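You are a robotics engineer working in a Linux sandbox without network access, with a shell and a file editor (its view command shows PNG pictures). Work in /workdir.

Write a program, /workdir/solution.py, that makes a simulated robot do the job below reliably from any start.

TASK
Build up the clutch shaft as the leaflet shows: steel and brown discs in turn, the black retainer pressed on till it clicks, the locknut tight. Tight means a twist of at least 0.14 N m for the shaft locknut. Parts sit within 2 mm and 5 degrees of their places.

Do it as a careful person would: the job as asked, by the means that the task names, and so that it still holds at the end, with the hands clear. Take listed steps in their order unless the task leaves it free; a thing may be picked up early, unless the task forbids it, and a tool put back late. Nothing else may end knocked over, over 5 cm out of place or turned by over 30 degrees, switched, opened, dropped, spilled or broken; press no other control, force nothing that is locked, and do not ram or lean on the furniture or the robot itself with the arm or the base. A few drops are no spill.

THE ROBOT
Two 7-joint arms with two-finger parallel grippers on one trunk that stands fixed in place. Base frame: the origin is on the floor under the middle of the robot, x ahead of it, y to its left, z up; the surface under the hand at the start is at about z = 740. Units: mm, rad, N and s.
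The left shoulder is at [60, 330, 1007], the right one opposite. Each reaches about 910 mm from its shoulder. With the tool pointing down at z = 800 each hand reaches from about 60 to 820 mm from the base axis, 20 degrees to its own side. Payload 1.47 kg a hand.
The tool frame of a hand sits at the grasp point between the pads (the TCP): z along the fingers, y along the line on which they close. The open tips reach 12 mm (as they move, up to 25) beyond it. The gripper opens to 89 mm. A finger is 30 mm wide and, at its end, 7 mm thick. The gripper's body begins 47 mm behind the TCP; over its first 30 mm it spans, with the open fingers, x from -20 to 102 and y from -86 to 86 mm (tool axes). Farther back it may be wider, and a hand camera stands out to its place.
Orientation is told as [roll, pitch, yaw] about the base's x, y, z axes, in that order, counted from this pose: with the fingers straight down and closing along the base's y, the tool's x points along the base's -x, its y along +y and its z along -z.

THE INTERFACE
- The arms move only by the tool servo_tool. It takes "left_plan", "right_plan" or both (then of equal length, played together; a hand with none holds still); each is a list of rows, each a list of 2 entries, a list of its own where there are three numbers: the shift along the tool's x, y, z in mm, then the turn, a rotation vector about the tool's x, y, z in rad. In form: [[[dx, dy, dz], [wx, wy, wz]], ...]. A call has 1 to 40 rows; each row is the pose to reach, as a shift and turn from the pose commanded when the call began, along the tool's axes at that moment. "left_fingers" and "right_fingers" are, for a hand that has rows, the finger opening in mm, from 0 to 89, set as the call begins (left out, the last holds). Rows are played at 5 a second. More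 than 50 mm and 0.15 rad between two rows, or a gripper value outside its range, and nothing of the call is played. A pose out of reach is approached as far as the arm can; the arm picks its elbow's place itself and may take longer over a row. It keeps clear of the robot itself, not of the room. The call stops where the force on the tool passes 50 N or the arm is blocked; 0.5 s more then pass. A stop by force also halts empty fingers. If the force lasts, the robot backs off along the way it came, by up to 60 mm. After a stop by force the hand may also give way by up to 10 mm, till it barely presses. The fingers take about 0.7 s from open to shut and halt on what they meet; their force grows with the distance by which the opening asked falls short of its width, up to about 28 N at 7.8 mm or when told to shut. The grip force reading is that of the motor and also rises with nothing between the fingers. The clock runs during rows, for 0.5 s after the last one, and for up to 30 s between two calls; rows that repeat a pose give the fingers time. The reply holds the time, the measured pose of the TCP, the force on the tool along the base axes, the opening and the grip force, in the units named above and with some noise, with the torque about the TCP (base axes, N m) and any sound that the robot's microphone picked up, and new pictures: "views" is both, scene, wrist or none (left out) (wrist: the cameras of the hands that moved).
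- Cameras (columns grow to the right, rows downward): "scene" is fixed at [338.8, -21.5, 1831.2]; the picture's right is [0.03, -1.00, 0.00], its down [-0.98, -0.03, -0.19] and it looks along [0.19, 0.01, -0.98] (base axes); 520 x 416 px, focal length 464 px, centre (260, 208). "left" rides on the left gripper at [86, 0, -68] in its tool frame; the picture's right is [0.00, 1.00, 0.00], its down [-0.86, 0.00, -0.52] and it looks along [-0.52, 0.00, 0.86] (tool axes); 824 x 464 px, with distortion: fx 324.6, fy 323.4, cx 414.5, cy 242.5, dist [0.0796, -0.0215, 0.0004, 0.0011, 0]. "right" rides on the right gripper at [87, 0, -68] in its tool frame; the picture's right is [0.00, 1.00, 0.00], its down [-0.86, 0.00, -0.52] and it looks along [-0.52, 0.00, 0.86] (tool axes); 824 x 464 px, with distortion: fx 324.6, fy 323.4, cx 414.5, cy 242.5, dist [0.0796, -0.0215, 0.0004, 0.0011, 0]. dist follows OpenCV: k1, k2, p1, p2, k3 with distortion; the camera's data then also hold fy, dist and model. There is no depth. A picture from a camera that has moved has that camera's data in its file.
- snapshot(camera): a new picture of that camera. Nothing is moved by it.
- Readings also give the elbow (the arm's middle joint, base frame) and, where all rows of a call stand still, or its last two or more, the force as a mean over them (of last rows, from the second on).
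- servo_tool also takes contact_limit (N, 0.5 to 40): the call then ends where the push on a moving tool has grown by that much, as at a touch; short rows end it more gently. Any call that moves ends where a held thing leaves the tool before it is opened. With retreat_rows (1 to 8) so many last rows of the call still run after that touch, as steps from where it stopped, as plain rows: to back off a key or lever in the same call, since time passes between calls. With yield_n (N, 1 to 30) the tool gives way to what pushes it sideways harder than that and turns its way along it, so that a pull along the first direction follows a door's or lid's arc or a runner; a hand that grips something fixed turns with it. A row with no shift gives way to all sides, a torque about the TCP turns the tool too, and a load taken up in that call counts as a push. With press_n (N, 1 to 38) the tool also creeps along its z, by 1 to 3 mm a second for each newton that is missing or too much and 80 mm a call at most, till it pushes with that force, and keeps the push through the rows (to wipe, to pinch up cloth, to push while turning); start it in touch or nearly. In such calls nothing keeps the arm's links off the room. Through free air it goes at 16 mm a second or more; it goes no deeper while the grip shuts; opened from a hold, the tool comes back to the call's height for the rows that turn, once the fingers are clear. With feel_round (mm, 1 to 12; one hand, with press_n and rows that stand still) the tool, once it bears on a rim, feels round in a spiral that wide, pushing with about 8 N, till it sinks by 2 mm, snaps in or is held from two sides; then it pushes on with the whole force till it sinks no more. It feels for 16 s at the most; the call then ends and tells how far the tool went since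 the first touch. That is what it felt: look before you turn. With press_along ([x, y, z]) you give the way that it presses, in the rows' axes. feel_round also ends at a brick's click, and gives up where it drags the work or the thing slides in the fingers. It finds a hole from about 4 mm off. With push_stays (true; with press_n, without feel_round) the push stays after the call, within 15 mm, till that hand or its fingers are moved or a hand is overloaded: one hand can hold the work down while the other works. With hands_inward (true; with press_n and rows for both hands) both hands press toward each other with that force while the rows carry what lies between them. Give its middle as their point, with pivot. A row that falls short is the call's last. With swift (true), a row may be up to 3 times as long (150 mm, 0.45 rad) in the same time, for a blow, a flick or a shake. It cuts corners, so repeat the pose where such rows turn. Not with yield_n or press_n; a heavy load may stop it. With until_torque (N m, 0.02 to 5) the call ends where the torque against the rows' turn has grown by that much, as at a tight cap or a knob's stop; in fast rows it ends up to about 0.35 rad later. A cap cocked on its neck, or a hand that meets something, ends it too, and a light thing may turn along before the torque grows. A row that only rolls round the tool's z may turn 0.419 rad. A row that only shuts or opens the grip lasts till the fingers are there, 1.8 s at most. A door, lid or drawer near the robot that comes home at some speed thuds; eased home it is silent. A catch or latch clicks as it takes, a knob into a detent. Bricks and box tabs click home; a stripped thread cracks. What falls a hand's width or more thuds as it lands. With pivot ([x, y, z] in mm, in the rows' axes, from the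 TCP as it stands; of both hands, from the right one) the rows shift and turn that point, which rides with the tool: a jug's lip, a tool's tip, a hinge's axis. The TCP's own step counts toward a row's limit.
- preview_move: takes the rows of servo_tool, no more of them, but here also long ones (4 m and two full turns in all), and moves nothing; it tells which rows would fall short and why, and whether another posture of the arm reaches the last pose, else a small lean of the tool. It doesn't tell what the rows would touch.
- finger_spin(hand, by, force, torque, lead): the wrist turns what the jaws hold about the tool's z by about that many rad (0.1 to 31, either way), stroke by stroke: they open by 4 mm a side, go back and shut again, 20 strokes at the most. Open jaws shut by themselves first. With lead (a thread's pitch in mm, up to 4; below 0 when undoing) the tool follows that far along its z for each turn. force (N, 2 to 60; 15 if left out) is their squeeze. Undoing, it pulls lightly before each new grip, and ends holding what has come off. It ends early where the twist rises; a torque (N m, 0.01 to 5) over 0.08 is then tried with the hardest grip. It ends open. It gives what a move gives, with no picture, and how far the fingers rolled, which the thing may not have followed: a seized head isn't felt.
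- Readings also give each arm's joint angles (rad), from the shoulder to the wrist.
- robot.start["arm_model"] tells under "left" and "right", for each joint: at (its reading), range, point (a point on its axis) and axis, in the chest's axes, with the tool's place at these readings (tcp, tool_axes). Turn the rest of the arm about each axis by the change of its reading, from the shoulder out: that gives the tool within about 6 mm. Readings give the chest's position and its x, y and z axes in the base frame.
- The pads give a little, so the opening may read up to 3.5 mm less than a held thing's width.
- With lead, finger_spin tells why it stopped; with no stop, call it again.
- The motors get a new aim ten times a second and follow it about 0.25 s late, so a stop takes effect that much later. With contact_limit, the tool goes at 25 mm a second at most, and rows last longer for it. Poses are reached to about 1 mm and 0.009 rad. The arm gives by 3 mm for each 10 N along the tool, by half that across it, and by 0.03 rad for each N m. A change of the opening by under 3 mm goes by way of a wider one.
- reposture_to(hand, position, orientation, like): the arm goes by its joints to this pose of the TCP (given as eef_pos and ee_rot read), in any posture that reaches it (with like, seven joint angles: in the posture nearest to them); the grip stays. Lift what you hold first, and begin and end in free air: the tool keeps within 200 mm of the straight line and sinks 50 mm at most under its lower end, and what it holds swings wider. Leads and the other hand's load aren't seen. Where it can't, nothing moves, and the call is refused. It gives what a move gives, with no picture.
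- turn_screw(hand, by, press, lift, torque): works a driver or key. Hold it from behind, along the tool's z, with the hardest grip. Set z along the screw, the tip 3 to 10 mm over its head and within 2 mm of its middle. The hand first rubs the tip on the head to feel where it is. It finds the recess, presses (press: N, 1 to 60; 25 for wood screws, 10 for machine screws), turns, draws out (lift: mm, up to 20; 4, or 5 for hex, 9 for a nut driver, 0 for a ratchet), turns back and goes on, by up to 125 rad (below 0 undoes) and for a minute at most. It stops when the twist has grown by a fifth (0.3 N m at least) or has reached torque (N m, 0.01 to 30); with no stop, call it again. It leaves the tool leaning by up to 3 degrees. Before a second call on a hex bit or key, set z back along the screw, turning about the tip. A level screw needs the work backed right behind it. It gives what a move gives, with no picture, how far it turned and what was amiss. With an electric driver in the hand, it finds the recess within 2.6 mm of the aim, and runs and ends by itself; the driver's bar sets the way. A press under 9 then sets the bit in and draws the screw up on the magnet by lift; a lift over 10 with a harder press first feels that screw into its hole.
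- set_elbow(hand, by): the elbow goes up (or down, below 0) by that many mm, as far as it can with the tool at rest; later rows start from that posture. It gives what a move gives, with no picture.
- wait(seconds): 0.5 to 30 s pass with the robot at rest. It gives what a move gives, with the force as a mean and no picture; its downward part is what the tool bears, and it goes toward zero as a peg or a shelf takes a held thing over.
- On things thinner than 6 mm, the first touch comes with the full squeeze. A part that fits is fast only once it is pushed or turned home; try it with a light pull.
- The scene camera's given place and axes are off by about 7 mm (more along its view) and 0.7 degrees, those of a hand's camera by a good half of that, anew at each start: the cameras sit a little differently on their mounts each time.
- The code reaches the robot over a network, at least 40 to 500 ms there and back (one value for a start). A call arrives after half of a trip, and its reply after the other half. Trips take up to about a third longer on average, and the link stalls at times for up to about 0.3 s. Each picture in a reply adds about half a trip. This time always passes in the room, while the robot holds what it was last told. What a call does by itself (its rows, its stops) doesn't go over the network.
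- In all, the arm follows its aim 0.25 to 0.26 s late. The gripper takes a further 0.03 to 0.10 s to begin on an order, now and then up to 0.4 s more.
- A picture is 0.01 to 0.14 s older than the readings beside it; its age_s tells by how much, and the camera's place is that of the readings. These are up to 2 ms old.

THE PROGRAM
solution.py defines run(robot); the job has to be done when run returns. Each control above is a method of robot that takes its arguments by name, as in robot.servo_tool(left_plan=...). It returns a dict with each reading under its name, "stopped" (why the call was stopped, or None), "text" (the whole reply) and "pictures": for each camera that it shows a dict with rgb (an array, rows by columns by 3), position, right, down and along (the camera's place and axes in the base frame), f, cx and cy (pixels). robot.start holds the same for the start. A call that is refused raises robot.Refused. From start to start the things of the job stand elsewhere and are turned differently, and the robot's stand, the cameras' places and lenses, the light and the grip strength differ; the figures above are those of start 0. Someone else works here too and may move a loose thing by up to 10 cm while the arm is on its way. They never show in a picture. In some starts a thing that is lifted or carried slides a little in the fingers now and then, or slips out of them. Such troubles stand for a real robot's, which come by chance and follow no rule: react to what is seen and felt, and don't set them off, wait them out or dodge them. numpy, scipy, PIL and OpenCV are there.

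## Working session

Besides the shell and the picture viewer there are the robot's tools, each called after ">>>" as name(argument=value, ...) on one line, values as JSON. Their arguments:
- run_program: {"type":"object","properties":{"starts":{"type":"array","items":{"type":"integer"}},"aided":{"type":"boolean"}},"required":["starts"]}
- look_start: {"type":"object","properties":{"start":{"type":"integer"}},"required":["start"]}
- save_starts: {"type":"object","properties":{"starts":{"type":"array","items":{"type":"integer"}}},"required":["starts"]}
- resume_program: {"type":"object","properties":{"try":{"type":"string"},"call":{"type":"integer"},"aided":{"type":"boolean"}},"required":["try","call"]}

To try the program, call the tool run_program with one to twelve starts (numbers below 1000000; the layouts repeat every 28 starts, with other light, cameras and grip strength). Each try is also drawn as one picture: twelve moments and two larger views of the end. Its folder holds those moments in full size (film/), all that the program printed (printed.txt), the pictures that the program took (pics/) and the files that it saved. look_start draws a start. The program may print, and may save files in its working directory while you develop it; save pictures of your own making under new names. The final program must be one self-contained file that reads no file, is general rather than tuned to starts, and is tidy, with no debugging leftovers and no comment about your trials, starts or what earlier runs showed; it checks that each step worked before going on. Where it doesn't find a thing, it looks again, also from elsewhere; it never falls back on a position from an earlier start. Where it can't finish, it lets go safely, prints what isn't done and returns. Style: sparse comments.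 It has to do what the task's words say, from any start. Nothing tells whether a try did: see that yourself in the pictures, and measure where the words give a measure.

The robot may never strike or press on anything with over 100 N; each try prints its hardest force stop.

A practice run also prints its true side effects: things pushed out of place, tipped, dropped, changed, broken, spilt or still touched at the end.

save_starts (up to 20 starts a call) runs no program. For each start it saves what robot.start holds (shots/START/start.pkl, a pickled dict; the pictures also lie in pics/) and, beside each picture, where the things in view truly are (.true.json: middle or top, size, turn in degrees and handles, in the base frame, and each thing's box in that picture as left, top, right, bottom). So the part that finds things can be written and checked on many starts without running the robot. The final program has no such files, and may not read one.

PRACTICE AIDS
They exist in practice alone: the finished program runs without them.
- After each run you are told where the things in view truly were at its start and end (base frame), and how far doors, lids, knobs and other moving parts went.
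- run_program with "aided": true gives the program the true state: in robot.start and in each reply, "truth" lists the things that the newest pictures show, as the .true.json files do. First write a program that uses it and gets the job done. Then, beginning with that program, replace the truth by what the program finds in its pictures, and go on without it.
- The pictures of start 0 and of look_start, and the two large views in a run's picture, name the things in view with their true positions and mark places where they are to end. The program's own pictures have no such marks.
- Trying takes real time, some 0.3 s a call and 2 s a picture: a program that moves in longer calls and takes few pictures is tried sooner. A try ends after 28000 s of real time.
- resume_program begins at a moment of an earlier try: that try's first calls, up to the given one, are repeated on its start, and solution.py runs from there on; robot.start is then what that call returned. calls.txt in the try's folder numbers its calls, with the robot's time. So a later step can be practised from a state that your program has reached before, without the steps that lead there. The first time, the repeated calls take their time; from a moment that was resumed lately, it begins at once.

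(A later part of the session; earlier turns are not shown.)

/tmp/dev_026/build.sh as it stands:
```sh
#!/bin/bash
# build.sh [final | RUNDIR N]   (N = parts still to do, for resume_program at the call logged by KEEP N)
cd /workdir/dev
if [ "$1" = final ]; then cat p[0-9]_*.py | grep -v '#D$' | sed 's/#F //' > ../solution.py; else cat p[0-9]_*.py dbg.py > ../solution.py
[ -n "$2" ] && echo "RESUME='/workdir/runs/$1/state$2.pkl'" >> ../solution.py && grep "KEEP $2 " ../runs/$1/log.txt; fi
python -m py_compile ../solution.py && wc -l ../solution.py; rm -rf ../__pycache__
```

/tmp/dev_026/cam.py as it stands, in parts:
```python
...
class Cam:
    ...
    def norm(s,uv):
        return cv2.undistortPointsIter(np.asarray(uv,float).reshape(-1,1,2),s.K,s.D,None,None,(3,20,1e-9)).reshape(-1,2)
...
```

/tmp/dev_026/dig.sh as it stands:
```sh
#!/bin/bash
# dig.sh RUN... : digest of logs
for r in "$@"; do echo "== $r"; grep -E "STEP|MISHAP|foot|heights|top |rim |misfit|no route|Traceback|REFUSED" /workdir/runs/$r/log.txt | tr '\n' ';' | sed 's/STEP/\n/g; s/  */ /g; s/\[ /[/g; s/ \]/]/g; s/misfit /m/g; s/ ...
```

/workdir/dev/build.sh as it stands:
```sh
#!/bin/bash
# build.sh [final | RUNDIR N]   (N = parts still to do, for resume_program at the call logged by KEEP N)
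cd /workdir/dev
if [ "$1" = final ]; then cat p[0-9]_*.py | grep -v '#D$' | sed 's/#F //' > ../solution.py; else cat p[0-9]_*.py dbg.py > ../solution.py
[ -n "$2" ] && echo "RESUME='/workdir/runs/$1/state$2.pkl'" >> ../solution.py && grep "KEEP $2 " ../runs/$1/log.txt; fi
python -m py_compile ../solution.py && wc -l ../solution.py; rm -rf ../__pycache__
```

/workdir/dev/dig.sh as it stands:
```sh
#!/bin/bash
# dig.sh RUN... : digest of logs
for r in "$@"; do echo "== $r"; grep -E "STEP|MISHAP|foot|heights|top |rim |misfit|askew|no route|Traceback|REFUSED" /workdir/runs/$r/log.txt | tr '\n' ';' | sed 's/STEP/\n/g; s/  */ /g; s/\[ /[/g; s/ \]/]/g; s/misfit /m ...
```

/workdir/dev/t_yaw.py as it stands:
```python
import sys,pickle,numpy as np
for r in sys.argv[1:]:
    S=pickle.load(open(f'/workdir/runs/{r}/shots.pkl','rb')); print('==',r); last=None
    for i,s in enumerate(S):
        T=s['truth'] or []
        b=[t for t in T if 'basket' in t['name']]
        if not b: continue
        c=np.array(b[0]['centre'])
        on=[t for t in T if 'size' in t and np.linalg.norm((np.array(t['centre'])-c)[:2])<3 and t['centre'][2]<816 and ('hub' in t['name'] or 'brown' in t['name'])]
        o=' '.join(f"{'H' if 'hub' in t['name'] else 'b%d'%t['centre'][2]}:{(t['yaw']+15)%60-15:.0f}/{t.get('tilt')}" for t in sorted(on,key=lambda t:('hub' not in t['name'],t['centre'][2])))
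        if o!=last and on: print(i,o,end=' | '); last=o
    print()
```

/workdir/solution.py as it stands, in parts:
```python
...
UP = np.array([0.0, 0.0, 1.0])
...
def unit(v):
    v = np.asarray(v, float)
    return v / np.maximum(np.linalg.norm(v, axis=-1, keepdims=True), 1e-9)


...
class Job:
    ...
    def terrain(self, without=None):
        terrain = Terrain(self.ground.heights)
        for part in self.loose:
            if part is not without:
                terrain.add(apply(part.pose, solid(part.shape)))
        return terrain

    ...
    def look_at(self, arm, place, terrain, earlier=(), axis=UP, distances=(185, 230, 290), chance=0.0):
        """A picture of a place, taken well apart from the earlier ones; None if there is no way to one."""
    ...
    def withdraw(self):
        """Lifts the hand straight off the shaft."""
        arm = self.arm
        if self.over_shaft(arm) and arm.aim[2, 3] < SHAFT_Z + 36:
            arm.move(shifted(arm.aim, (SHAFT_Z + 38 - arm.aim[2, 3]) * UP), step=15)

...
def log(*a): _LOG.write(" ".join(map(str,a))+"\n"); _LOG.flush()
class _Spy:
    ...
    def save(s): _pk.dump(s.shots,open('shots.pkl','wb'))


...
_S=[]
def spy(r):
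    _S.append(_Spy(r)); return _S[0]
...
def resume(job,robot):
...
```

>>> run_program(starts=[78,83,59,60], aided=true)

```text
start 78: the program ran to its end; ended at 1358 s after 850 calls; force stops 0; side effects: none; picture: runs/033_start78/film.png
truly, at the start (base frame, mm): clutch piston middle [736.0, -29.0, 763.0], turned -4.0 degrees; green return spring middle [459.0, 330.0, 747.0], turned -42.0 degrees; splined hub middle [645.0, -131.0, 766.0], turned 103.0 degrees; lugged steel disc middle [710.0, 85.0, 762.0], turned -90.0 degrees; brown sintered disc middle [710.0, -125.0, 762.0], turned -90.0 degrees; lugged steel disc middle [640.0, 185.0, 762.0], turned -90.0 degrees; brown sintered disc middle [640.0, -225.0, 762.0], turned -90.0 degrees; lugged steel disc middle [710.0, 285.0, 762.0], turned -90.0 degrees; brown sintered disc middle [710.0, -325.0, 762.0], turned -90.0 degrees; thick backing disc middle [733.0, 185.0, 765.0], turned -90.0 degrees; brass thrust washer middle [530.0, -145.0, 762.0], turned -90.0 degrees; clutch pinion middle [461.0, -294.0, 756.0], turned 160.0 degrees; blue sealed bearing middle [850.0, -328.0, 745.0], turned 25.0 degrees; black spring retainer middle [440.0, 66.0, 744.0], turned -64.0 degrees; shaft locknut middle [479.0, -166.0, 759.0], turned -135.0 degrees; clutch basket middle [555.0, -20.0, 811.0], turned -90.0 degrees
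truly, at the end (base frame, mm): splined hub middle [556.0, -20.0, 809.0], turned 147.0 degrees; lugged steel disc middle [556.0, -20.0, 806.0], turned -90.0 degrees; lugged steel disc middle [555.0, -19.0, 794.0], turned -91.0 degrees; lugged steel disc middle [556.0, -19.0, 800.0], turned -90.0 degrees; thick backing disc middle [556.0, -20.0, 814.0], turned -90.0 degrees; clutch pinion middle [555.0, -20.0, 834.0], turned 156.0 degrees; blue sealed bearing middle [555.0, -19.0, 847.0], turned 24.0 degrees; shaft locknut middle [555.0, -20.0, 860.0], turned -150.0 degrees; orange cloth middle [561.0, -548.0, 758.0], its own corners [[546.0, -565.0, 741.0], [500.0, -489.0, 741.0], [581.0, -458.0, 741.0], [600.0, -623.0, 741.0]], 26% lying open; grey laundry tote middle [480.0, 690.0, 782.0], turned -180.0 degrees; red t-shirt middle [590.0, 681.0, 796.0], its own corners (two of the hem, then the upper outer ends) [[650.0, 618.0, 745.0], [644.0, 666.0, 746.0], [593.0, 800.0, 745.0], [685.0, 681.0, 745.0]], the middle of its top edge [584.0, 749.0, 817.0], 12% lying open; checked cloth middle [674.0, -537.0, 762.0], its own corners [[727.0, -575.0, 742.0], [708.0, -467.0, 748.0], [653.0, -410.0, 755.0], [653.0, -618.0, 741.0]], 29% lying open
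The clutch shaft is built up and the locknut is tight.

start 83: the program ran to its end; ended at 1498 s after 783 calls; force stops 0; side effects: none; picture: runs/033_start83/film.png
truly, at the start (base frame, mm): clutch piston middle [507.0, 172.0, 758.0], turned 116.0 degrees; green return spring middle [562.0, 317.0, 754.0], turned -170.0 degrees; splined hub middle [512.0, -199.0, 762.0], turned 64.0 degrees; lugged steel disc middle [760.0, 35.0, 762.0], turned -90.0 degrees; brown sintered disc middle [760.0, -175.0, 762.0], turned -90.0 degrees; lugged steel disc middle [690.0, 135.0, 762.0], turned -90.0 degrees; brown sintered disc middle [690.0, -275.0, 762.0], turned -90.0 degrees; lugged steel disc middle [760.0, 235.0, 762.0], turned -90.0 degrees; brown sintered disc middle [760.0, -375.0, 762.0], turned -90.0 degrees; thick backing disc middle [783.0, 135.0, 765.0], turned -90.0 degrees; brass thrust washer middle [580.0, -195.0, 762.0], turned -90.0 degrees; clutch pinion middle [674.0, -378.0, 760.0], turned -40.0 degrees; blue sealed bearing middle [606.0, -311.0, 757.0], turned 0.0 degrees; black spring retainer middle [609.0, 131.0, 756.0], turned -73.0 degrees; shaft locknut middle [542.0, -413.0, 759.0], turned -30.0 degrees; clutch basket middle [605.0, -70.0, 811.0], turned -90.0 degrees
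truly, at the end (base frame, mm): splined hub middle [606.0, -70.0, 809.0], turned 31.0 degrees; lugged steel disc middle [606.0, -70.0, 806.0], turned -90.0 degrees; brown sintered disc middle [606.0, -69.0, 809.0], turned -90.0 degrees; lugged steel disc middle [606.0, -70.0, 794.0], turned -90.0 degrees; lugged steel disc middle [606.0, -70.0, 800.0], turned -90.0 degrees; thick backing disc middle [606.0, -70.0, 814.0], turned -91.0 degrees; brass thrust washer middle [605.0, -70.0, 825.0], turned -84.0 degrees; clutch pinion middle [606.0, -69.0, 834.0], turned -9.0 degrees; blue sealed bearing middle [605.0, -69.0, 847.0], turned 0.0 degrees; shaft locknut middle [605.0, -70.0, 860.0], turned -51.0 degrees; grey laundry tote middle [530.0, 640.0, 782.0], turned -180.0 degrees; orange cloth middle [611.0, -598.0, 758.0], its own corners [[596.0, -615.0, 741.0], [550.0, -539.0, 741.0], [631.0, -508.0, 741.0], [650.0, -673.0, 741.0]], 26% lying open; red t-shirt middle [640.0, 631.0, 796.0], its own corners (two of the hem, then the upper outer ends) [[701.0, 568.0, 745.0], [694.0, 616.0, 746.0], [643.0, 750.0, 745.0], [735.0, 631.0, 745.0]], the middle of its top edge [634.0, 699.0, 817.0], 12% lying open
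The clutch shaft is built up and the locknut is tight.

start 59: the program ran to its end; ended at 1747 s after 908 calls; force stops 0; side effects: none; picture: runs/033_start59/film.png
truly, at the start (base frame, mm): clutch piston middle [618.0, 189.0, 763.0], turned 1.0 degrees; green return spring middle [650.0, 461.0, 754.0], turned -108.0 degrees; splined hub middle [818.0, 345.0, 754.0], turned 128.0 degrees; lugged steel disc middle [710.0, 185.0, 762.0], turned -90.0 degrees; brown sintered disc middle [710.0, -25.0, 762.0], turned -90.0 degrees; lugged steel disc middle [640.0, 285.0, 762.0], turned -90.0 degrees; brown sintered disc middle [640.0, -125.0, 762.0], turned -90.0 degrees; lugged steel disc middle [710.0, 385.0, 762.0], turned -90.0 degrees; brown sintered disc middle [710.0, -225.0, 762.0], turned -90.0 degrees; thick backing disc middle [733.0, 285.0, 765.0], turned -90.0 degrees; brass thrust washer middle [530.0, -45.0, 762.0], turned -90.0 degrees; clutch pinion middle [530.0, -259.0, 760.0], turned 67.0 degrees; blue sealed bearing middle [408.0, -185.0, 745.0], turned -14.0 degrees; black spring retainer middle [436.0, 169.0, 744.0], turned 149.0 degrees; shaft locknut middle [439.0, -128.0, 747.0], turned 150.0 degrees; clutch basket middle [555.0, 80.0, 811.0], turned -90.0 degrees
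truly, at the end (base frame, mm): splined hub middle [555.0, 80.0, 809.0], turned 89.0 degrees; lugged steel disc middle [555.0, 80.0, 806.0], turned -88.0 degrees; lugged steel disc middle [555.0, 80.0, 794.0], turned -91.0 degrees; lugged steel disc middle [555.0, 80.0, 800.0], turned -89.0 degrees; thick backing disc middle [555.0, 81.0, 814.0], turned -91.0 degrees; clutch pinion middle [555.0, 79.0, 834.0], turned 90.0 degrees; blue sealed bearing middle [555.0, 80.0, 847.0], turned 37.0 degrees; shaft locknut middle [555.0, 80.0, 860.0], turned 151.0 degrees; orange cloth middle [561.0, -448.0, 758.0], its own corners [[546.0, -465.0, 741.0], [500.0, -389.0, 741.0], [581.0, -358.0, 741.0], [600.0, -523.0, 741.0]], 26% lying open; teal t-shirt middle [372.0, 803.0, 794.0], its own corners (two of the hem, then the upper outer ends) [[432.0, 809.0, 746.0], [421.0, 835.0, 745.0], [453.0, 803.0, 758.0], [411.0, 898.0, 783.0]], the middle of its top edge [353.0, 852.0, 848.0], 10% lying open; checked cloth middle [674.0, -437.0, 762.0], its own corners [[727.0, -475.0, 742.0], [708.0, -367.0, 748.0], [653.0, -310.0, 755.0], [653.0, -518.0, 741.0]], 29% lying open
Trying again: the hub slipped from the fingers.
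Trying again: the brown disc slipped from the fingers.
The clutch shaft is built up and the locknut is tight.

start 60: the program ran to its end; ended at 617 s after 372 calls; force stops 0; side effects: none; picture: runs/033_start60/film.png
truly, at the start (base frame, mm): clutch piston middle [455.0, -228.0, 758.0], turned 180.0 degrees; green return spring middle [481.0, 72.0, 759.0], turned -43.0 degrees; splined hub middle [822.0, -376.0, 754.0], turned 69.0 degrees; lugged steel disc middle [710.0, -15.0, 762.0], turned -90.0 degrees; brown sintered disc middle [710.0, -225.0, 762.0], turned -90.0 degrees; lugged steel disc middle [640.0, 85.0, 762.0], turned -90.0 degrees; brown sintered disc middle [640.0, -325.0, 762.0], turned -90.0 degrees; lugged steel disc middle [710.0, 185.0, 762.0], turned -90.0 degrees; brown sintered disc middle [710.0, -425.0, 762.0], turned -90.0 degrees; thick backing disc middle [733.0, 85.0, 765.0], turned -90.0 degrees; brass thrust washer middle [530.0, -245.0, 762.0], turned -90.0 degrees; clutch pinion middle [733.0, -325.0, 760.0], turned -90.0 degrees; blue sealed bearing middle [611.0, -223.0, 757.0], turned 35.0 degrees; black spring retainer middle [556.0, 209.0, 756.0], turned 154.0 degrees; shaft locknut middle [613.0, -454.0, 759.0], turned 102.0 degrees; clutch basket middle [555.0, -120.0, 811.0], turned -90.0 degrees
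truly, at the end (base frame, mm): clutch piston middle [555.0, -120.0, 793.0], turned -111.0 degrees; splined hub middle [555.0, -120.0, 809.0], turned 50.0 degrees; lugged steel disc middle [710.0, -15.0, 762.0], turned -90.0 degrees; brown sintered disc middle [710.0, -225.0, 762.0], turned -90.0 degrees; lugged steel disc middle [555.0, -120.0, 794.0], turned -90.0 degrees; brown sintered disc middle [552.0, -125.0, 815.0], turned -69.0 degrees; lugged steel disc middle [710.0, 185.0, 762.0], turned -90.0 degrees; brown sintered disc middle [710.0, -425.0, 762.0], turned -90.0 degrees; thick backing disc middle [733.0, 85.0, 765.0], turned -90.0 degrees; brass thrust washer middle [530.0, -245.0, 762.0], turned -90.0 degrees; clutch pinion middle [733.0, -325.0, 760.0], turned -90.0 degrees; blue sealed bearing middle [611.0, -223.0, 757.0], turned 35.0 degrees; shaft locknut middle [613.0, -454.0, 759.0], turned 102.0 degrees; orange cloth middle [561.0, -648.0, 758.0], its own corners [[546.0, -665.0, 741.0], [500.0, -589.0, 741.0], [581.0, -558.0, 741.0], [600.0, -723.0, 741.0]], 26% lying open
Not done: the brown disc is stuck above its seat. Still to fit: brown disc, steel disc, brown disc, steel disc, brown disc, backing disc, washer, pinion, bearing, locknut.
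```

```bash
cd /workdir/dev; W=520 ./dig.sh 033_start78 033_start83 033_start59 | grep -E "==|brown|locknut|hub"; W=1500 ./dig.sh 033_start60; python t_yaw.py 033_start78 033_start83 033_start59 033_start60
```

```text
== 033_start78
 hub 0; foot 801.7; top 0.7 snap;
 brown 0; m[1.38 -0.57] 0.8; m[-0.04 0.59] -2.5; m[0.06 -0.08] -0.5; foot 823.2 w 53.3 tips 821.4; h [1.23 1.43]; h [1.13 2.03]; askew [-7.73 -2. 7.73]; askew [-4.28 0.83 4.9]; askew [0.69 5.15 -5.15]; askew [0.54 0.91 -0.91];
 brown 0; m[0.56 -0.35] -0.1; m[-0.95 0.76] 0.7; m[0.31 -0.63] 0.6; m[-0.13 0.41] -0.0; foot 822.6 w 53.2 tips 820.8; h [-0.08 -0.18]; askew [-4.18 -0.21 5.94]; askew [-3.03 2.12 3.61]; askew [-0.77 4.93 -4.93]; askew [-1.25 2.06 -2.06]; askew [-0.03 -1.5 1.5];
 brown 0; m[0.46 -1.26] 1.3; m[0.21 -0.19] 1.0; foot 823.3 w 53.2 tips 820.9; h [0.22 0.02]; askew [3.22 -1.28 -4.45]; askew [2.19 -3.31 3.31]; askew [1.84 -1.66 1.66];
 locknut 0; foot 862.3; top 9.0 False; top 5.9 False; top 3.1 False; top 0.5 False; top 0.0 True;
The clutch shaft is built up and the locknut is tight.
== 033_start83
 hub 0; foot 803.0; top 0.5 ;
 brown 0; m[0.13 -0.61] 0.4; m[0.2 -0.48] -0.4; m[-0.4 0.35] 0.2; m[0.12 -0.94] 0.2; foot 823.0 w 53.3 tips 820.9; h [1.61 1.31]; h [1.11 0.61]; askew [-6.82 0.04 5.69]; askew [-2.68 1.29 4.44]; askew [16.28 8.08 -13.81]; askew [-1.02 -9.42 9.42]; askew [-2.15 -0.37 0.37];
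 brown 0; m[-0.51 -0.41] -1.3; m[0.26 0.41] -0.2; m[-0.28 -0.05] 0.2; foot 822.8 w 55.3 tips 821.2; h [-0.11 -0.1]; askew [-0.83 -0.6 0.6];
 brown 0; m[0.71 -0.2] -1.2; m[-0.38 -0.17] -0.5; foot 823.8 w 53.0 tips 821.0; h [0.12 0.12]; askew [-5.01 -0.07 5.8]; askew [-1.1 7.46 -7.46]; askew [-0.92 0.21 -0.21];
 locknut 0; foot 862.4; top 8.9 False; top 6.2 False; top 3.2 False; top 0.6 False; top -0.1 True;
The clutch shaft is built up and the locknut is tight.
== 033_start59
 hub 0;
 hub 1;MISHAP the hub slipped from the fingers;
 hub 2; foot 848.0; foot 797.2; top 0.7 snap;
 brown 0; m[-0.57 -0.47] 0.3; m[-0.16 -0.13] 1.2; foot 822.5 w 53.2 tips 821.0; h [1.91 0.9]; h [1.81 1.6]; askew [6.26 1.14 -6.87]; askew [0.07 -8.38 8.38]; askew [-1.88 2.52 -2.52]; askew [-0.44 0.64 -0.64];
 brown 0; m[0.8 -0.74] 2.0; m[-0.01 -0.01] -0.7; foot 823.0 w 53.6 tips 821.0; h [-0.02 0.08]; askew [-4.98 -0.05 5.78]; askew [-3.89 2.66 3.07]; askew [-0.91 5.76 -5.76]; askew [-2.67 -0.67 6.4]; askew [0.32 5.38 -5.38]; askew [-0.31 -1.4 1.4];
 brown 0;MISHAP the brown slipped from the fingers;
 brown 1; m[-1.04 0.38] -1.5; m[0.1 0.29] -0.2; foot 824.7 w 55.2 tips 821.0; h [0.1 -0.01]; askew [-5.16 -2.73 8.46]; askew [-3.03 3.35 2.38]; askew [-0.6 5.69 -5.69]; askew [0.58 -0.52 0.52];
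 locknut 0; foot 869.6; foot 862.4; top 8.9 False; top 6.2 False; top 3.2 False; top 0.5 False; top 0.0 True;
Trying again: the brown disc slipped from the fingers.
The clutch shaft is built up and the locknut is tight.
== 033_start60

 piston 0; foot 786.9; top 0.1 ;
 spring 0; foot 799.4; top -0.2 ;
 retainer 0; foot 808.1; top 0.2 snap;
 hub 0;
 hub 1; foot 800.8; top 0.4 snap;
 steel 0; m[0.18 -0.25] -0.1; foot 821.5 w 68.0 tips 819.4; h [3.18 3.89]; h [3.78 3.68];
 brown 0; m[-0.59 -0.61] -3.3; m[-0.42 -0.93] -1.0; m[-0.22 0.69] -3.5; m[0.11 -0.14] -1.2; foot 823.5 w 51.1 tips 820.9; h [2.47 0.67]; h [12.67 1.27]; h [2.47 0.47]; h [11.77 0.67]; rim 823.5; rim 828.5; rim 828.0;

Not done: the brown disc is stuck above its seat. Still to fit: brown disc, steel disc, brown disc, steel disc, brown disc, backing disc, washer, pinion, bearing, locknut.
== 033_start78
43 H:30/0 | 52 H:30/0 b797:23/0 | 53 H:32/0 b797:26/0 | 54 H:37/0 b797:30/0 | 55 H:29/0 b797:30/0 | 64 H:30/0 b797:29/0 | 67 H:29/0 b797:29/0 | 69 H:30/0 b797:29/0 b803:26/0 | 70 H:33/0 b797:29/0 b803:27/0 | 71 H:36/0 b797:30/0 b803:29/0 | 72 H:30/0 b797:30/0 b803:29/0 | 73 H:27/0 b797:30/0 b803:29/0 | 88 H:27/0 b797:30/0 b803:29/0 b809:33/0 | 89 H:25/0 b797:30/0 b803:29/0 b809:32/0 | 90 H:27/0 b797:30/0 b803:29/0 b809:32/0 | 112 H:27/0 b797:30/0 b803:30/0 b809:32/0 | 
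== 033_start83
39 H:29/0 | 50 H:29/0 b797:25/0 | 51 H:33/0 b797:27/0 | 52 H:40/0 b797:33/0 | 53 H:22/0 b797:29/0 | 54 H:31/0 b797:29/0 | 63 H:32/0 b797:29/0 | 67 H:32/0 b797:29/0 b803:29/0 | 80 H:32/0 b797:29/0 b803:29/0 b809:26/0 | 81 H:36/0 b797:30/0 b803:30/0 b809:29/0 | 82 H:31/0 b797:30/0 b803:30/0 b809:29/0 | 89 H:31/0 b797:30/0 b803:30/0 b809:30/0 | 
== 033_start59
44 H:30/0 | 49 H:29/0 | 58 H:30/0 b797:36/0 | 59 H:22/0 b797:28/0 | 60 H:33/0 b797:28/0 | 61 H:29/0 b797:28/0 | 75 H:29/0 b797:28/0 b803:25/0 | 76 H:34/0 b797:29/0 b803:27/0 | 77 H:37/0 b797:30/0 b803:30/0 | 78 H:29/0 b797:30/0 b803:30/0 | 79 H:34/0 b797:30/0 b803:30/0 | 80 H:28/0 b797:30/0 b803:30/0 | 90 H:28/0 b797:30/0 b803:31/0 | 101 H:28/0 b797:30/0 b803:31/0 b809:26/0 | 102 H:35/0 b797:30/0 b803:31/0 b809:28/0 | 103 H:37/0 b797:30/0 b803:31/0 b809:30/0 | 104 H:29/0 b797:30/0 b803:31/0 b809:30/0 | 
== 033_start60
36 H:30/0 | 
```

```bash
cd /workdir/dev; sed -n '/foot 823.5/,$p' ../runs/033_start60/log.txt | sed 's/ q \[[^]]*\]//' | cut -c7-230 | grep -v "^#.*servo.*F.*w 30.[0-9] 0.[0-9] $" | head -90; ls ../runs/033_start60/film; cat sv.py
```

```text
t 823.5 w 51.1 tips 820.9
#272 442s r servo [556.4, -119.0, 844.2] [0.012, 0.01, -3.011] F [0.0, 0.4, -0.1] w 62.5 0.0 
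#273 443s r servo [556.4, -119.0, 844.2] [0.012, 0.01, -3.011] F [-0.2, 1.1, 0.5] w 62.5 0.0 
#274 445s r servo [555.8, -119.9, 908.8] [0.012, 0.014, -3.011] F [0.4, 0.8, -0.2] w 62.5 0.1 
#276 446s r servo [516.6, -139.6, 908.0] [0.002, 0.002, 3.136] F [-0.2, 0.4, -0.6] w 29.5 0.1 
#277 447s r servo [518.3, -139.7, 860.8] [0.002, 0.002, 3.138] F [-0.6, -0.5, 0.4] w 29.5 0.0 
#278 449s r servo [518.6, -139.4, 838.8] [0.002, 0.002, 3.138] F [0.0, 0.2, 0.2] w 29.5 0.1 
#279 452s r servo [518.4, -142.6, 838.8] [0.0, 0.002, 3.138] F [0.1, 0.7, 0.6] w 29.5 0.5 stopped in row 9 (right hand): touch
#280 453s r servo [518.4, -142.6, 838.8] [0.0, 0.002, 3.138] F [0.2, 0.5, -0.3] w 29.5 0.3 
#281 454s r servo [518.4, -142.6, 838.8] [0.0, 0.002, 3.138] F [-0.7, 1.0, 0.1] w 29.5 0.6 
#282 455s r servo [518.4, -141.1, 838.8] [0.0, 0.002, -3.136] F [-0.5, 0.0, 0.5] w 29.5 0.0 
#283 456s r servo [517.7, -142.1, 839.0] [0.0, 0.002, -3.136] F [0.6, -0.1, 0.5] w 29.5 0.0 
#284 457s r servo [518.9, -142.0, 838.9] [0.0, 0.002, -3.136] F [-0.7, -0.2, -1.1] w 29.5 0.0 
#285 458s r servo [518.9, -142.0, 839.0] [0.0, 0.002, -3.136] F [-0.4, 0.2, -0.2] w 29.5 0.1 
#286 460s r servo [519.1, -142.0, 826.2] [-0.002, 0.003, -3.136] F [0.5, -0.9, 3.0] w 29.5 0.0 
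#287 462s r servo [517.5, -142.0, 907.8] [0.0, 0.002, 3.14] F [0.3, -0.3, 0.0] w 29.5 0.1 
#288 463s r servo [595.1, -139.7, 858.9] [0.0, 0.0, 3.14] F [0.2, -0.1, -0.7] w 29.5 0.0 
#289 466s r servo [595.2, -139.6, 838.5] [0.0, 0.002, 3.138] F [0.3, 0.0, -0.3] w 29.5 0.1 
#290 468s r servo [594.5, -142.8, 839.4] [0.0, 0.002, 3.14] F [-0.8, 0.7, 0.3] w 29.5 0.2 stopped in row 8 (right hand): touch
#291 469s r servo [595.3, -142.6, 839.2] [0.0, 0.002, 3.14] F [-0.6, -0.8, 0.6] w 29.5 0.0 
#292 470s r servo [594.6, -141.9, 839.1] [0.0, 0.002, 3.14] F [0.0, -0.9, 0.2] w 29.5 0.1 
#293 472s r servo [594.5, -141.6, 824.4] [0.0, 0.0, 3.14] F [-0.7, 0.3, 0.1] w 29.5 0.0 
#294 474s r servo [594.4, -141.9, 908.3] [0.0, 0.002, -3.136] F [-0.2, 0.9, 0.3] w 29.5 0.0 
ghts [2.47 0.67]
#296 478s r servo [575.1, -158.9, 907.9] [-0.003, 0.0, -1.569] F [0.4, 0.3, 0.4] w 29.5 0.0 
#297 479s r servo [575.9, -158.4, 860.8] [-0.002, 0.0, -1.569] F [-0.1, -0.5, -0.3] w 29.5 0.1 
#298 482s r servo [574.9, -158.1, 839.1] [-0.003, -0.002, -1.569] F [-0.7, 0.0, 0.7] w 29.5 0.1 
#299 483s r servo [578.2, -158.5, 839.1] [-0.003, 0.0, -1.569] F [-0.5, -0.3, 0.2] w 29.5 0.2 stopped in row 6 (right hand): touch
#300 484s r servo [578.2, -158.5, 839.1] [-0.002, 0.0, -1.569] F [-0.6, -0.4, 0.4] w 29.5 0.1 
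#301 485s r servo [577.3, -158.4, 839.3] [-0.002, 0.0, -1.569] F [0.3, -1.0, 0.2] w 29.5 0.1 
#302 487s r servo [577.9, -158.5, 836.4] [-0.003, 0.0, -1.569] F [-0.4, -0.1, 2.6] w 29.5 0.4 stopped in row 6 (right hand): touch
#303 489s r servo [577.2, -158.3, 907.8] [0.002, 0.0, -1.569] F [-0.1, 0.0, -0.3] w 29.5 0.0 
#304 491s r servo [575.5, -81.7, 859.9] [0.0, 0.0, -1.569] F [0.3, -0.1, 0.3] w 29.5 0.1 
#305 493s r servo [575.4, -80.9, 838.6] [0.0, 0.0, -1.569] F [-0.3, -0.8, -0.4] w 29.5 0.1 
#306 495s r servo [578.0, -80.9, 838.4] [0.0, 0.0, -1.569] F [-0.7, 0.1, -0.6] w 29.5 0.7 stopped in row 6 (right hand): touch
#307 496s r servo [577.9, -80.9, 838.5] [0.0, 0.0, -1.569] F [-1.1, -0.8, -0.3] w 29.5 0.3 
#308 497s r servo [577.4, -81.8, 838.7] [0.0, 0.0, -1.569] F [0.1, -0.3, 0.5] w 29.5 0.1 
#309 498s r servo [577.0, -80.2, 838.2] [0.0, 0.0, -1.569] F [0.1, -0.3, 0.8] w 29.5 0.1 
#310 499s r servo [577.1, -80.3, 838.3] [0.0, 0.0, -1.569] F [0.4, 0.4, -0.4] w 29.5 0.0 
#311 500s r servo [578.0, -80.9, 838.4] [0.0, 0.0, -1.569] F [-0.1, -0.7, 0.2] w 29.5 0.2 
#312 501s r servo [577.1, -81.7, 838.4] [0.0, 0.0, -1.569] F [0.0, -0.7, -0.4] w 29.5 0.1 
#313 503s r servo [576.6, -81.2, 825.0] [0.0, 0.0, -1.569] F [-0.3, 0.7, 0.3] w 29.5 0.1 
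#314 505s r servo [576.4, -81.5, 907.9] [0.002, 0.0, -1.569] F [0.4, -0.2, 0.1] w 29.5 0.0 
ghts [12.67  1.27]
#316 509s r servo [517.3, -140.0, 907.4] [0.002, 0.002, -3.14] F [-0.1, -0.1, -0.6] w 29.5 0.1 
#317 510s r servo [518.3, -139.6, 859.5] [0.002, 0.002, -3.142] F [0.5, 0.2, -0.4] w 29.5 0.0 
#318 512s r servo [517.8, -139.1, 838.7] [0.002, 0.002, -3.14] F [0.7, -0.2, 0.3] w 29.5 0.1 
#319 514s r servo [518.2, -142.9, 838.6] [0.002, 0.002, -3.14] F [0.7, 1.3, 0.1] w 29.5 0.4 stopped in row 8 (right hand): touch
#320 516s r servo [517.2, -142.1, 838.5] [0.002, 0.002, -3.14] F [-0.7, -0.4, 0.3] w 29.5 0.1 
#321 516s r servo [518.0, -142.7, 838.7] [0.002, 0.002, -3.14] F [-0.3, -0.2, -0.6] w 29.5 0.7 
#322 518s r servo [518.8, -142.4, 826.2] [0.0, 0.003, -3.14] F [-1.4, -0.5, 2.7] w 29.5 0.1 
#323 520s r servo [519.0, -142.7, 908.1] [-0.005, 0.0, -3.14] F [-0.6, -0.1, -0.3] w 29.5 0.0 
#324 522s r servo [595.0, -138.5, 859.5] [-0.005, -0.002, -3.14] F [-0.2, -0.1, -0.4] w 29.5 0.0 
#325 524s r servo [594.8, -139.5, 838.7] [-0.005, -0.002, -3.14] F [0.8, -0.6, 0.2] w 29.5 0.0 
#326 527s r servo [594.8, -142.9, 838.5] [-0.005, -0.002, -3.14] F [-0.6, 0.8, 0.3] w 29.5 0.2 stopped in row 8 (right hand): touch
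#327 528s r servo [594.8, -142.9, 838.5] [-0.005, -0.002, -3.14] F [-0.1, 0.7, -0.3] w 29.5 0.2 
#328 529s r servo [594.6, -142.0, 838.5] [-0.005, -0.002, -3.14] F [0.2, -0.8, -0.2] w 29.5 0.1 
#329 531s r servo [595.0, -141.8, 824.2] [0.002, 0.004, -3.14] F [-0.2, -0.3, -0.6] w 29.5 0.0 
#330 533s r servo [594.8, -141.9, 908.5] [0.002, 0.005, -3.14] F [-0.1, 0.9, 0.0] w 29.5 0.2 
ghts [2.47 0.47]
#332 537s r servo [575.9, -158.3, 907.2] [-0.003, -0.002, -1.566] F [-1.1, -0.7, 0.7] w 29.5 0.1 
#333 538s r servo [575.8, -157.6, 859.5] [-0.003, -0.002, -1.566] F [1.1, -0.4, 0.8] w 29.5 0.1 
#334 540s r servo [575.0, -158.2, 839.1] [-0.003, -0.002, -1.567] F [0.3, 0.6, 0.5] w 29.5 0.1 
#335 542s r servo [578.2, -157.9, 839.1] [-0.003, -0.002, -1.566] F [-0.6, 0.3, 0.8] w 29.5 0.1 stopped in row 6 (right hand): touch
#336 543s r servo [578.2, -157.9, 839.1] [-0.003, -0.002, -1.566] F [-0.2, -0.4, 0.5] w 29.5 0.3 
#337 544s r servo [577.5, -158.7, 838.9] [-0.003, -0.002, -1.566] F [-0.5, -0.1, 0.2] w 29.5 0.2 
#338 545s r servo [577.3, -157.3, 839.1] [-0.003, -0.002, -1.566] F [0.7, -0.2, -0.4] w 29.5 0.0 
#339 546s r servo [578.1, -157.9, 839.2] [-0.003, -0.002, -1.566] F [-1.0, 0.2, 0.1] w 29.5 0.5 
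#340 547s r servo [577.1, -158.7, 839.1] [-0.003, -0.002, -1.566] F [0.1, 0.9, 0.6] w 29.5 0.3 
#341 548s r servo [577.3, -157.4, 839.3] [0.003, 0.004, -1.567] F [-0.4, 0.5, 0.2] w 29.5 0.0 
#342 550s r servo [578.0, -157.1, 835.5] [0.002, 0.011, -1.566] F [-1.5, -0.8, 0.8] w 29.5 0.6 stopped in row 7 (right hand): touch
#343 552s r servo [577.3, -158.5, 908.3] [0.002, -0.001, -1.574] F [0.3, 0.5, -0.5] w 29.5 0.1 
#344 554s r servo [575.1, -81.4, 861.0] [0.002, -0.001, -1.574] F [0.9, -0.6, 0.6] w 29.5 0.1 
#345 556s r servo [575.4, -81.1, 838.4] [0.002, -0.003, -1.574] F [-1.2, 0.3, -1.0] w 29.5 0.1 
#346 558s r servo [577.9, -81.0, 838.6] [0.002, -0.003, -1.574] F [-1.4, -0.7, 0.3] w 29.5 0.4 stopped in row 6 (right hand): touch
#347 559s r servo [577.8, -81.0, 838.7] [0.002, -0.001, -1.574] F [-0.6, -0.1, -0.2] w 29.5 0.1 
#348 560s r servo [576.4, -81.1, 839.0] [0.002, -0.003, -1.574] F [0.5, 1.3, 0.3] w 29.5 0.0 
#349 561s r servo [577.4, -80.8, 838.4] [0.002, -0.001, -1.574] F [-0.1, -0.7, -0.6] w 29.5 0.1 
#350 563s r servo [577.7, -81.3, 824.4] [0.0, -0.004, -1.566] F [0.2, -0.8, -0.8] w 29.5 0.1 
#351 565s r servo [578.2, -81.4, 907.4] [0.002, -0.002, -1.566] F [0.2, -0.1, -0.3] w 29.5 0.0 
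ghts [11.77  0.67]
#353 567s r servo [556.3, -119.3, 907.3] [0.0, 0.0, -0.785] F [-0.2, 0.3, 0.4] w 32.3 0.1 
#354 568s r servo [557.0, -119.7, 867.3] [0.0, 0.0, -0.787] F [0.3, 0.1, 0.2] w 32.3 0.1 
#355 572s r servo [556.7, -119.5, 848.3] [0.0, 0.0, -0.787] F [0.8, 0.4, 0.5] w 32.3 0.5 stopped in row 12 (right hand): touch
 823.5
#356 573s r servo [556.0, -120.3, 907.6] [0.002, 0.0, -0.787] F [-0.1, 0.0, -0.3] w 32.3 0.1 
#358 576s r servo [556.9, -120.0, 907.5] [-0.003, 0.0, -2.355] F [-0.1, 0.0, 0.2] w 32.3 0.0 
#359 578s r servo [556.0, -119.5, 867.0] [-0.003, 0.0, -2.353] F [-0.6, 0.0, 0.3] w 32.3 0.1 
#360 580s r servo [557.1, -120.0, 853.3] [-0.002, 0.0, -2.353] F [0.8, 0.3, 1.2] w 32.3 0.0 stopped in row 10 (right hand): touch
 828.5
00_0s.png
01_29s.png
02_54s.png
03_104s.png
04_134s.png
05_167s.png
06_211s.png
07_262s.png
08_334s.png
09_413s.png
10_510s.png
11_617s.png
# sv.py RUN centre(x,y,z|B) radius idx...  -> crops
from data import *
d=sys.argv[1]; S=pickle.load(open(f'/workdir/runs/{d}/shots.pkl','rb')); c=np.array(eval(sys.argv[2]),float); r=float(sys.argv[3]); ims=[]
for i in sys.argv[4:]:
    x=S[int(i)]; p=dict(x['pic']); p['rgb']=cv2.imdecode(p['rgb'],1); v=View(p,0,np.zeros(6))
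    im=crop(v,c,r,380,gamma=.7); cv2.putText(im,i,(4,16),0,.6,(255,255,0),2); ims.append(im)
    print(i,[(t['name'].split()[-2:],t['centre'],t.get('yaw'),t.get('tilt')) for t in x['truth'] or [] if 'size' in t and np.linalg.norm((t['centre']-c)[:2])<r])
montage(ims,min(3,len(ims)))
```

View /workdir/runs/033_start60/film.png

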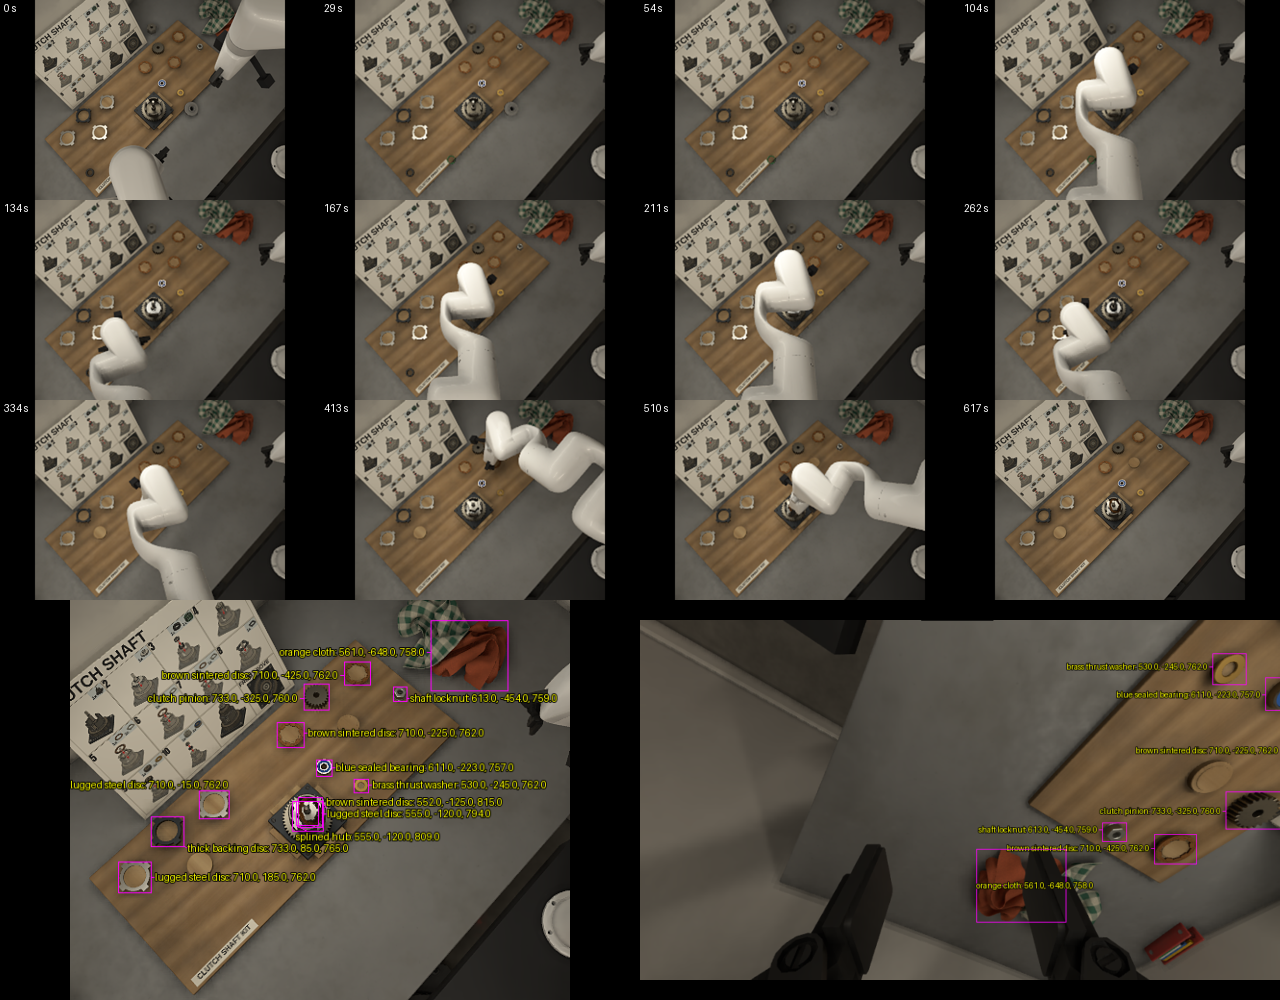

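```bash
cd /workdir/dev; sed -n '/^ *rim 828.5/,$p' ../runs/033_start60/log.txt | sed 's/ q \[[^]]*\]//' | cut -c7-260 | head -20; ./build.sh 033_start60 10; cat > x_look.py <<'E'

def show(job,n=1):
    views=[]
    for k in range(n):
        job.withdraw()
        views.append(job.look_at(job.arm, job.hub[:3,3], job.terrain(), views, axis=UP if not k else unit([0,1,1]), distances=(160,185)))
    t=[(t['name'][:5],t['centre'],t['yaw'],t['tilt']) for t in _S[0].shots[-1]['truth'] if 'size' in t and np.linalg.norm((t['centre']-job.hub[:3,3])[:2])<20 and ('hub' in t['name'] or 'disc' in t['name'])]
    log('TRUE',t); return views
E
cat x_look.py >> ../solution.py; cat >> ../solution.py <<'E'
def run(robot):
    robot=spy(robot); job=Job(robot); resume(job,robot)
    try:
        job.arm=job.arms[1]; show(job,4)
    except Exception: log(_tb.format_exc()); print(_tb.format_exc()[-600:])
    robot.save()
E
```

```text
 828.5
#361 598s r servo [558.0, -123.5, 852.8] [-0.009, 0.009, -2.348] F [-1.7, 3.2, 6.1] w 33.1 2.2 the right tool went since the first touch: [0.5, -4.2, 0.0]
 828.0
#362 599s r servo [556.5, -123.5, 904.1] [0.003, -0.007, -2.354] F [-0.1, 0.3, -1.2] w 32.3 0.0 
#363 600s r servo [556.1, -123.5, 907.9] [0.003, -0.007, -2.354] F [0.1, 0.0, -0.2] w 32.3 0.2 
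#365 602s r servo [556.7, -118.8, 908.6] [0.012, 0.012, -2.881] F [0.2, 0.6, -0.1] w 61.9 0.0 
#366 608s r servo [557.2, -118.9, 844.4] [0.012, 0.012, -2.88] F [-1.1, 0.2, -0.5] w 61.9 0.1 
#367 609s r servo [557.8, -118.1, 846.1] [0.011, 0.014, -2.88] F [0.8, 1.3, 2.2] w 42.9 1.2 
#368 611s r servo [557.5, -119.4, 845.0] [0.011, 0.014, -2.88] F [-0.6, 0.2, -0.5] w 62.5 0.2 
#369 612s r servo [557.4, -119.4, 844.9] [0.011, 0.014, -2.88] F [-0.6, 0.0, -0.7] w 62.5 0.0 
#370 613s r servo [558.0, -119.0, 907.7] [0.012, 0.012, -2.88] F [-0.4, -0.6, -0.6] w 62.3 0.0 
#372 617s r servo [328.6, -449.1, 1020.3] [-0.003, -0.005, -1.002] F [-0.6, -0.1, -0.9] w 62.3 0.0 
KEEP 10 call 228
2080 ../solution.py
```

>>> resume_program(try="033_start60", call=274, aided=true)

```text
start 60: the program ran to its end; ended at 458 s after 13 calls; force stops 0; side effects: none; picture: runs/034_start60/film.png
truly, at the start (base frame, mm): clutch piston middle [455.0, -228.0, 758.0], turned 180.0 degrees; green return spring middle [481.0, 72.0, 759.0], turned -43.0 degrees; splined hub middle [822.0, -376.0, 754.0], turned 69.0 degrees; lugged steel disc middle [710.0, -15.0, 762.0], turned -90.0 degrees; brown sintered disc middle [710.0, -225.0, 762.0], turned -90.0 degrees; lugged steel disc middle [640.0, 85.0, 762.0], turned -90.0 degrees; brown sintered disc middle [640.0, -325.0, 762.0], turned -90.0 degrees; lugged steel disc middle [710.0, 185.0, 762.0], turned -90.0 degrees; brown sintered disc middle [710.0, -425.0, 762.0], turned -90.0 degrees; thick backing disc middle [733.0, 85.0, 765.0], turned -90.0 degrees; brass thrust washer middle [530.0, -245.0, 762.0], turned -90.0 degrees; clutch pinion middle [733.0, -325.0, 760.0], turned -90.0 degrees; blue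 sealed bearing middle [611.0, -223.0, 757.0], turned 35.0 degrees; black spring retainer middle [556.0, 209.0, 756.0], turned 154.0 degrees; shaft locknut middle [613.0, -454.0, 759.0], turned 102.0 degrees; clutch basket middle [555.0, -120.0, 811.0], turned -90.0 degrees
truly, at the end (base frame, mm): clutch piston middle [555.0, -120.0, 793.0], turned -112.0 degrees; green return spring middle [555.0, -119.0, 800.0], turned 4.0 degrees; splined hub middle [556.0, -120.0, 809.0], turned 30.0 degrees; lugged steel disc middle [710.0, -15.0, 762.0], turned -90.0 degrees; brown sintered disc middle [710.0, -225.0, 762.0], turned -90.0 degrees; lugged steel disc middle [555.0, -120.0, 794.0], turned -90.0 degrees; brown sintered disc middle [557.0, -120.0, 822.0], turned -101.0 degrees; lugged steel disc middle [710.0, 185.0, 762.0], turned -90.0 degrees; brown sintered disc middle [710.0, -425.0, 762.0], turned -90.0 degrees; thick backing disc middle [733.0, 85.0, 765.0], turned -90.0 degrees; brass thrust washer middle [530.0, -245.0, 762.0], turned -90.0 degrees; clutch pinion middle [733.0, -325.0, 760.0], turned -90.0 degrees; blue sealed bearing middle [611.0, -223.0, 757.0], turned 35.0 degrees; black spring retainer middle [555.0, -120.0, 811.0], turned -175.0 degrees; shaft locknut middle [613.0, -454.0, 759.0], turned 102.0 degrees; clutch basket middle [555.0, -120.0, 811.0], turned -90.0 degrees
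```

```bash
cd /workdir/dev; grep TRUE ../runs/034_start60/log.txt; python sv.py 034_start60 555,-120,818 45 0 1 2 3 >/dev/null; sed -n '/STEP brown/,/foot 823.5/p' ../runs/033_start60/log.txt | grep -E "plan|before|in hand|hover|basket|misfit|grip|pic 4[5-9]" | cut -c1-200
```

```text
TRUE [('splin', [556.0, -120.0, 809.0], 30.0, 0), ('lugge', [555.0, -120.0, 794.0], -90.0, 0), ('brown', [557.0, -120.0, 822.0], -101.0, 10)]
  plan right 0.0 True 69.2 [ 0.    0.   -1.    0.    0.   19.17]
  before brown disc [ 640.04 -324.94  762.54] tilt 0 yaw 30 m 0.62 | err [0.04 0.06 0.54] true tilt 0 dyaw -0.0
  in hand 0 [0.58 0.6  0.22 0.46] moved [ 0.01  0.01  0.   -0.97  0.43 -0.08] brown disc [ 554.69 -119.17  883.63] tilt 1 yaw 30 m 0.58 | err [-1.31 -1.17  0.63] true tilt 1 dyaw -0.0
  hover basket [ 556.36 -119.83  811.  ] tilt 0 yaw 0 m 0.44 | err [1.36 0.17 0.  ] true tilt 0 dyaw 0.1
  hover hub [ 555.21 -120.54  808.5 ] tilt 0 yaw -30 m 0.57 | err [-0.79 -0.54 -0.5 ] true tilt 0 dyaw 0.2
      #254 pic 45 right
  hover hub [ 555.83 -120.12  808.5 ] tilt 0 yaw -33 m 0.17 | err [-0.17 -0.12 -0.5 ] true tilt 0 dyaw -2.8
   basket [-0.5  -0.59] hub [-0.67 -0.63] was [-0.18 -0.32]
   misfit [-0.59 -0.61] -3.3
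      #261 pic 46 right
  hover hub [ 554.58 -120.64  808.5 ] tilt 0 yaw -34 m 0.28 | err [-1.42 -0.64 -0.5 ] true tilt 0 dyaw -3.8
   basket [ 0.25 -0.69] hub [-1.09 -1.16] was [ 0.66 -0.36]
   misfit [-0.42 -0.93] -1.0
      #268 pic 47 right
  hover hub [ 556.32 -120.1   808.5 ] tilt 0 yaw -37 m 0.13 | err [ 0.32 -0.1  -0.5 ] true tilt 0 dyaw -7.5
   basket [-0.45  0.66] hub [0.02 0.72] was [0.61 1.06]
   misfit [-0.22  0.69] -3.5
      #270 pic 48 right
  hover hub [ 555.94 -120.21  808.5 ] tilt 0 yaw -39 m 0.10 | err [-0.06 -0.21 -0.5 ] true tilt 0 dyaw -8.8
   basket [ 0.02 -0.15] hub [ 0.19 -0.13] was [1.12 0.3 ]
   misfit [ 0.11 -0.14] -1.2
```

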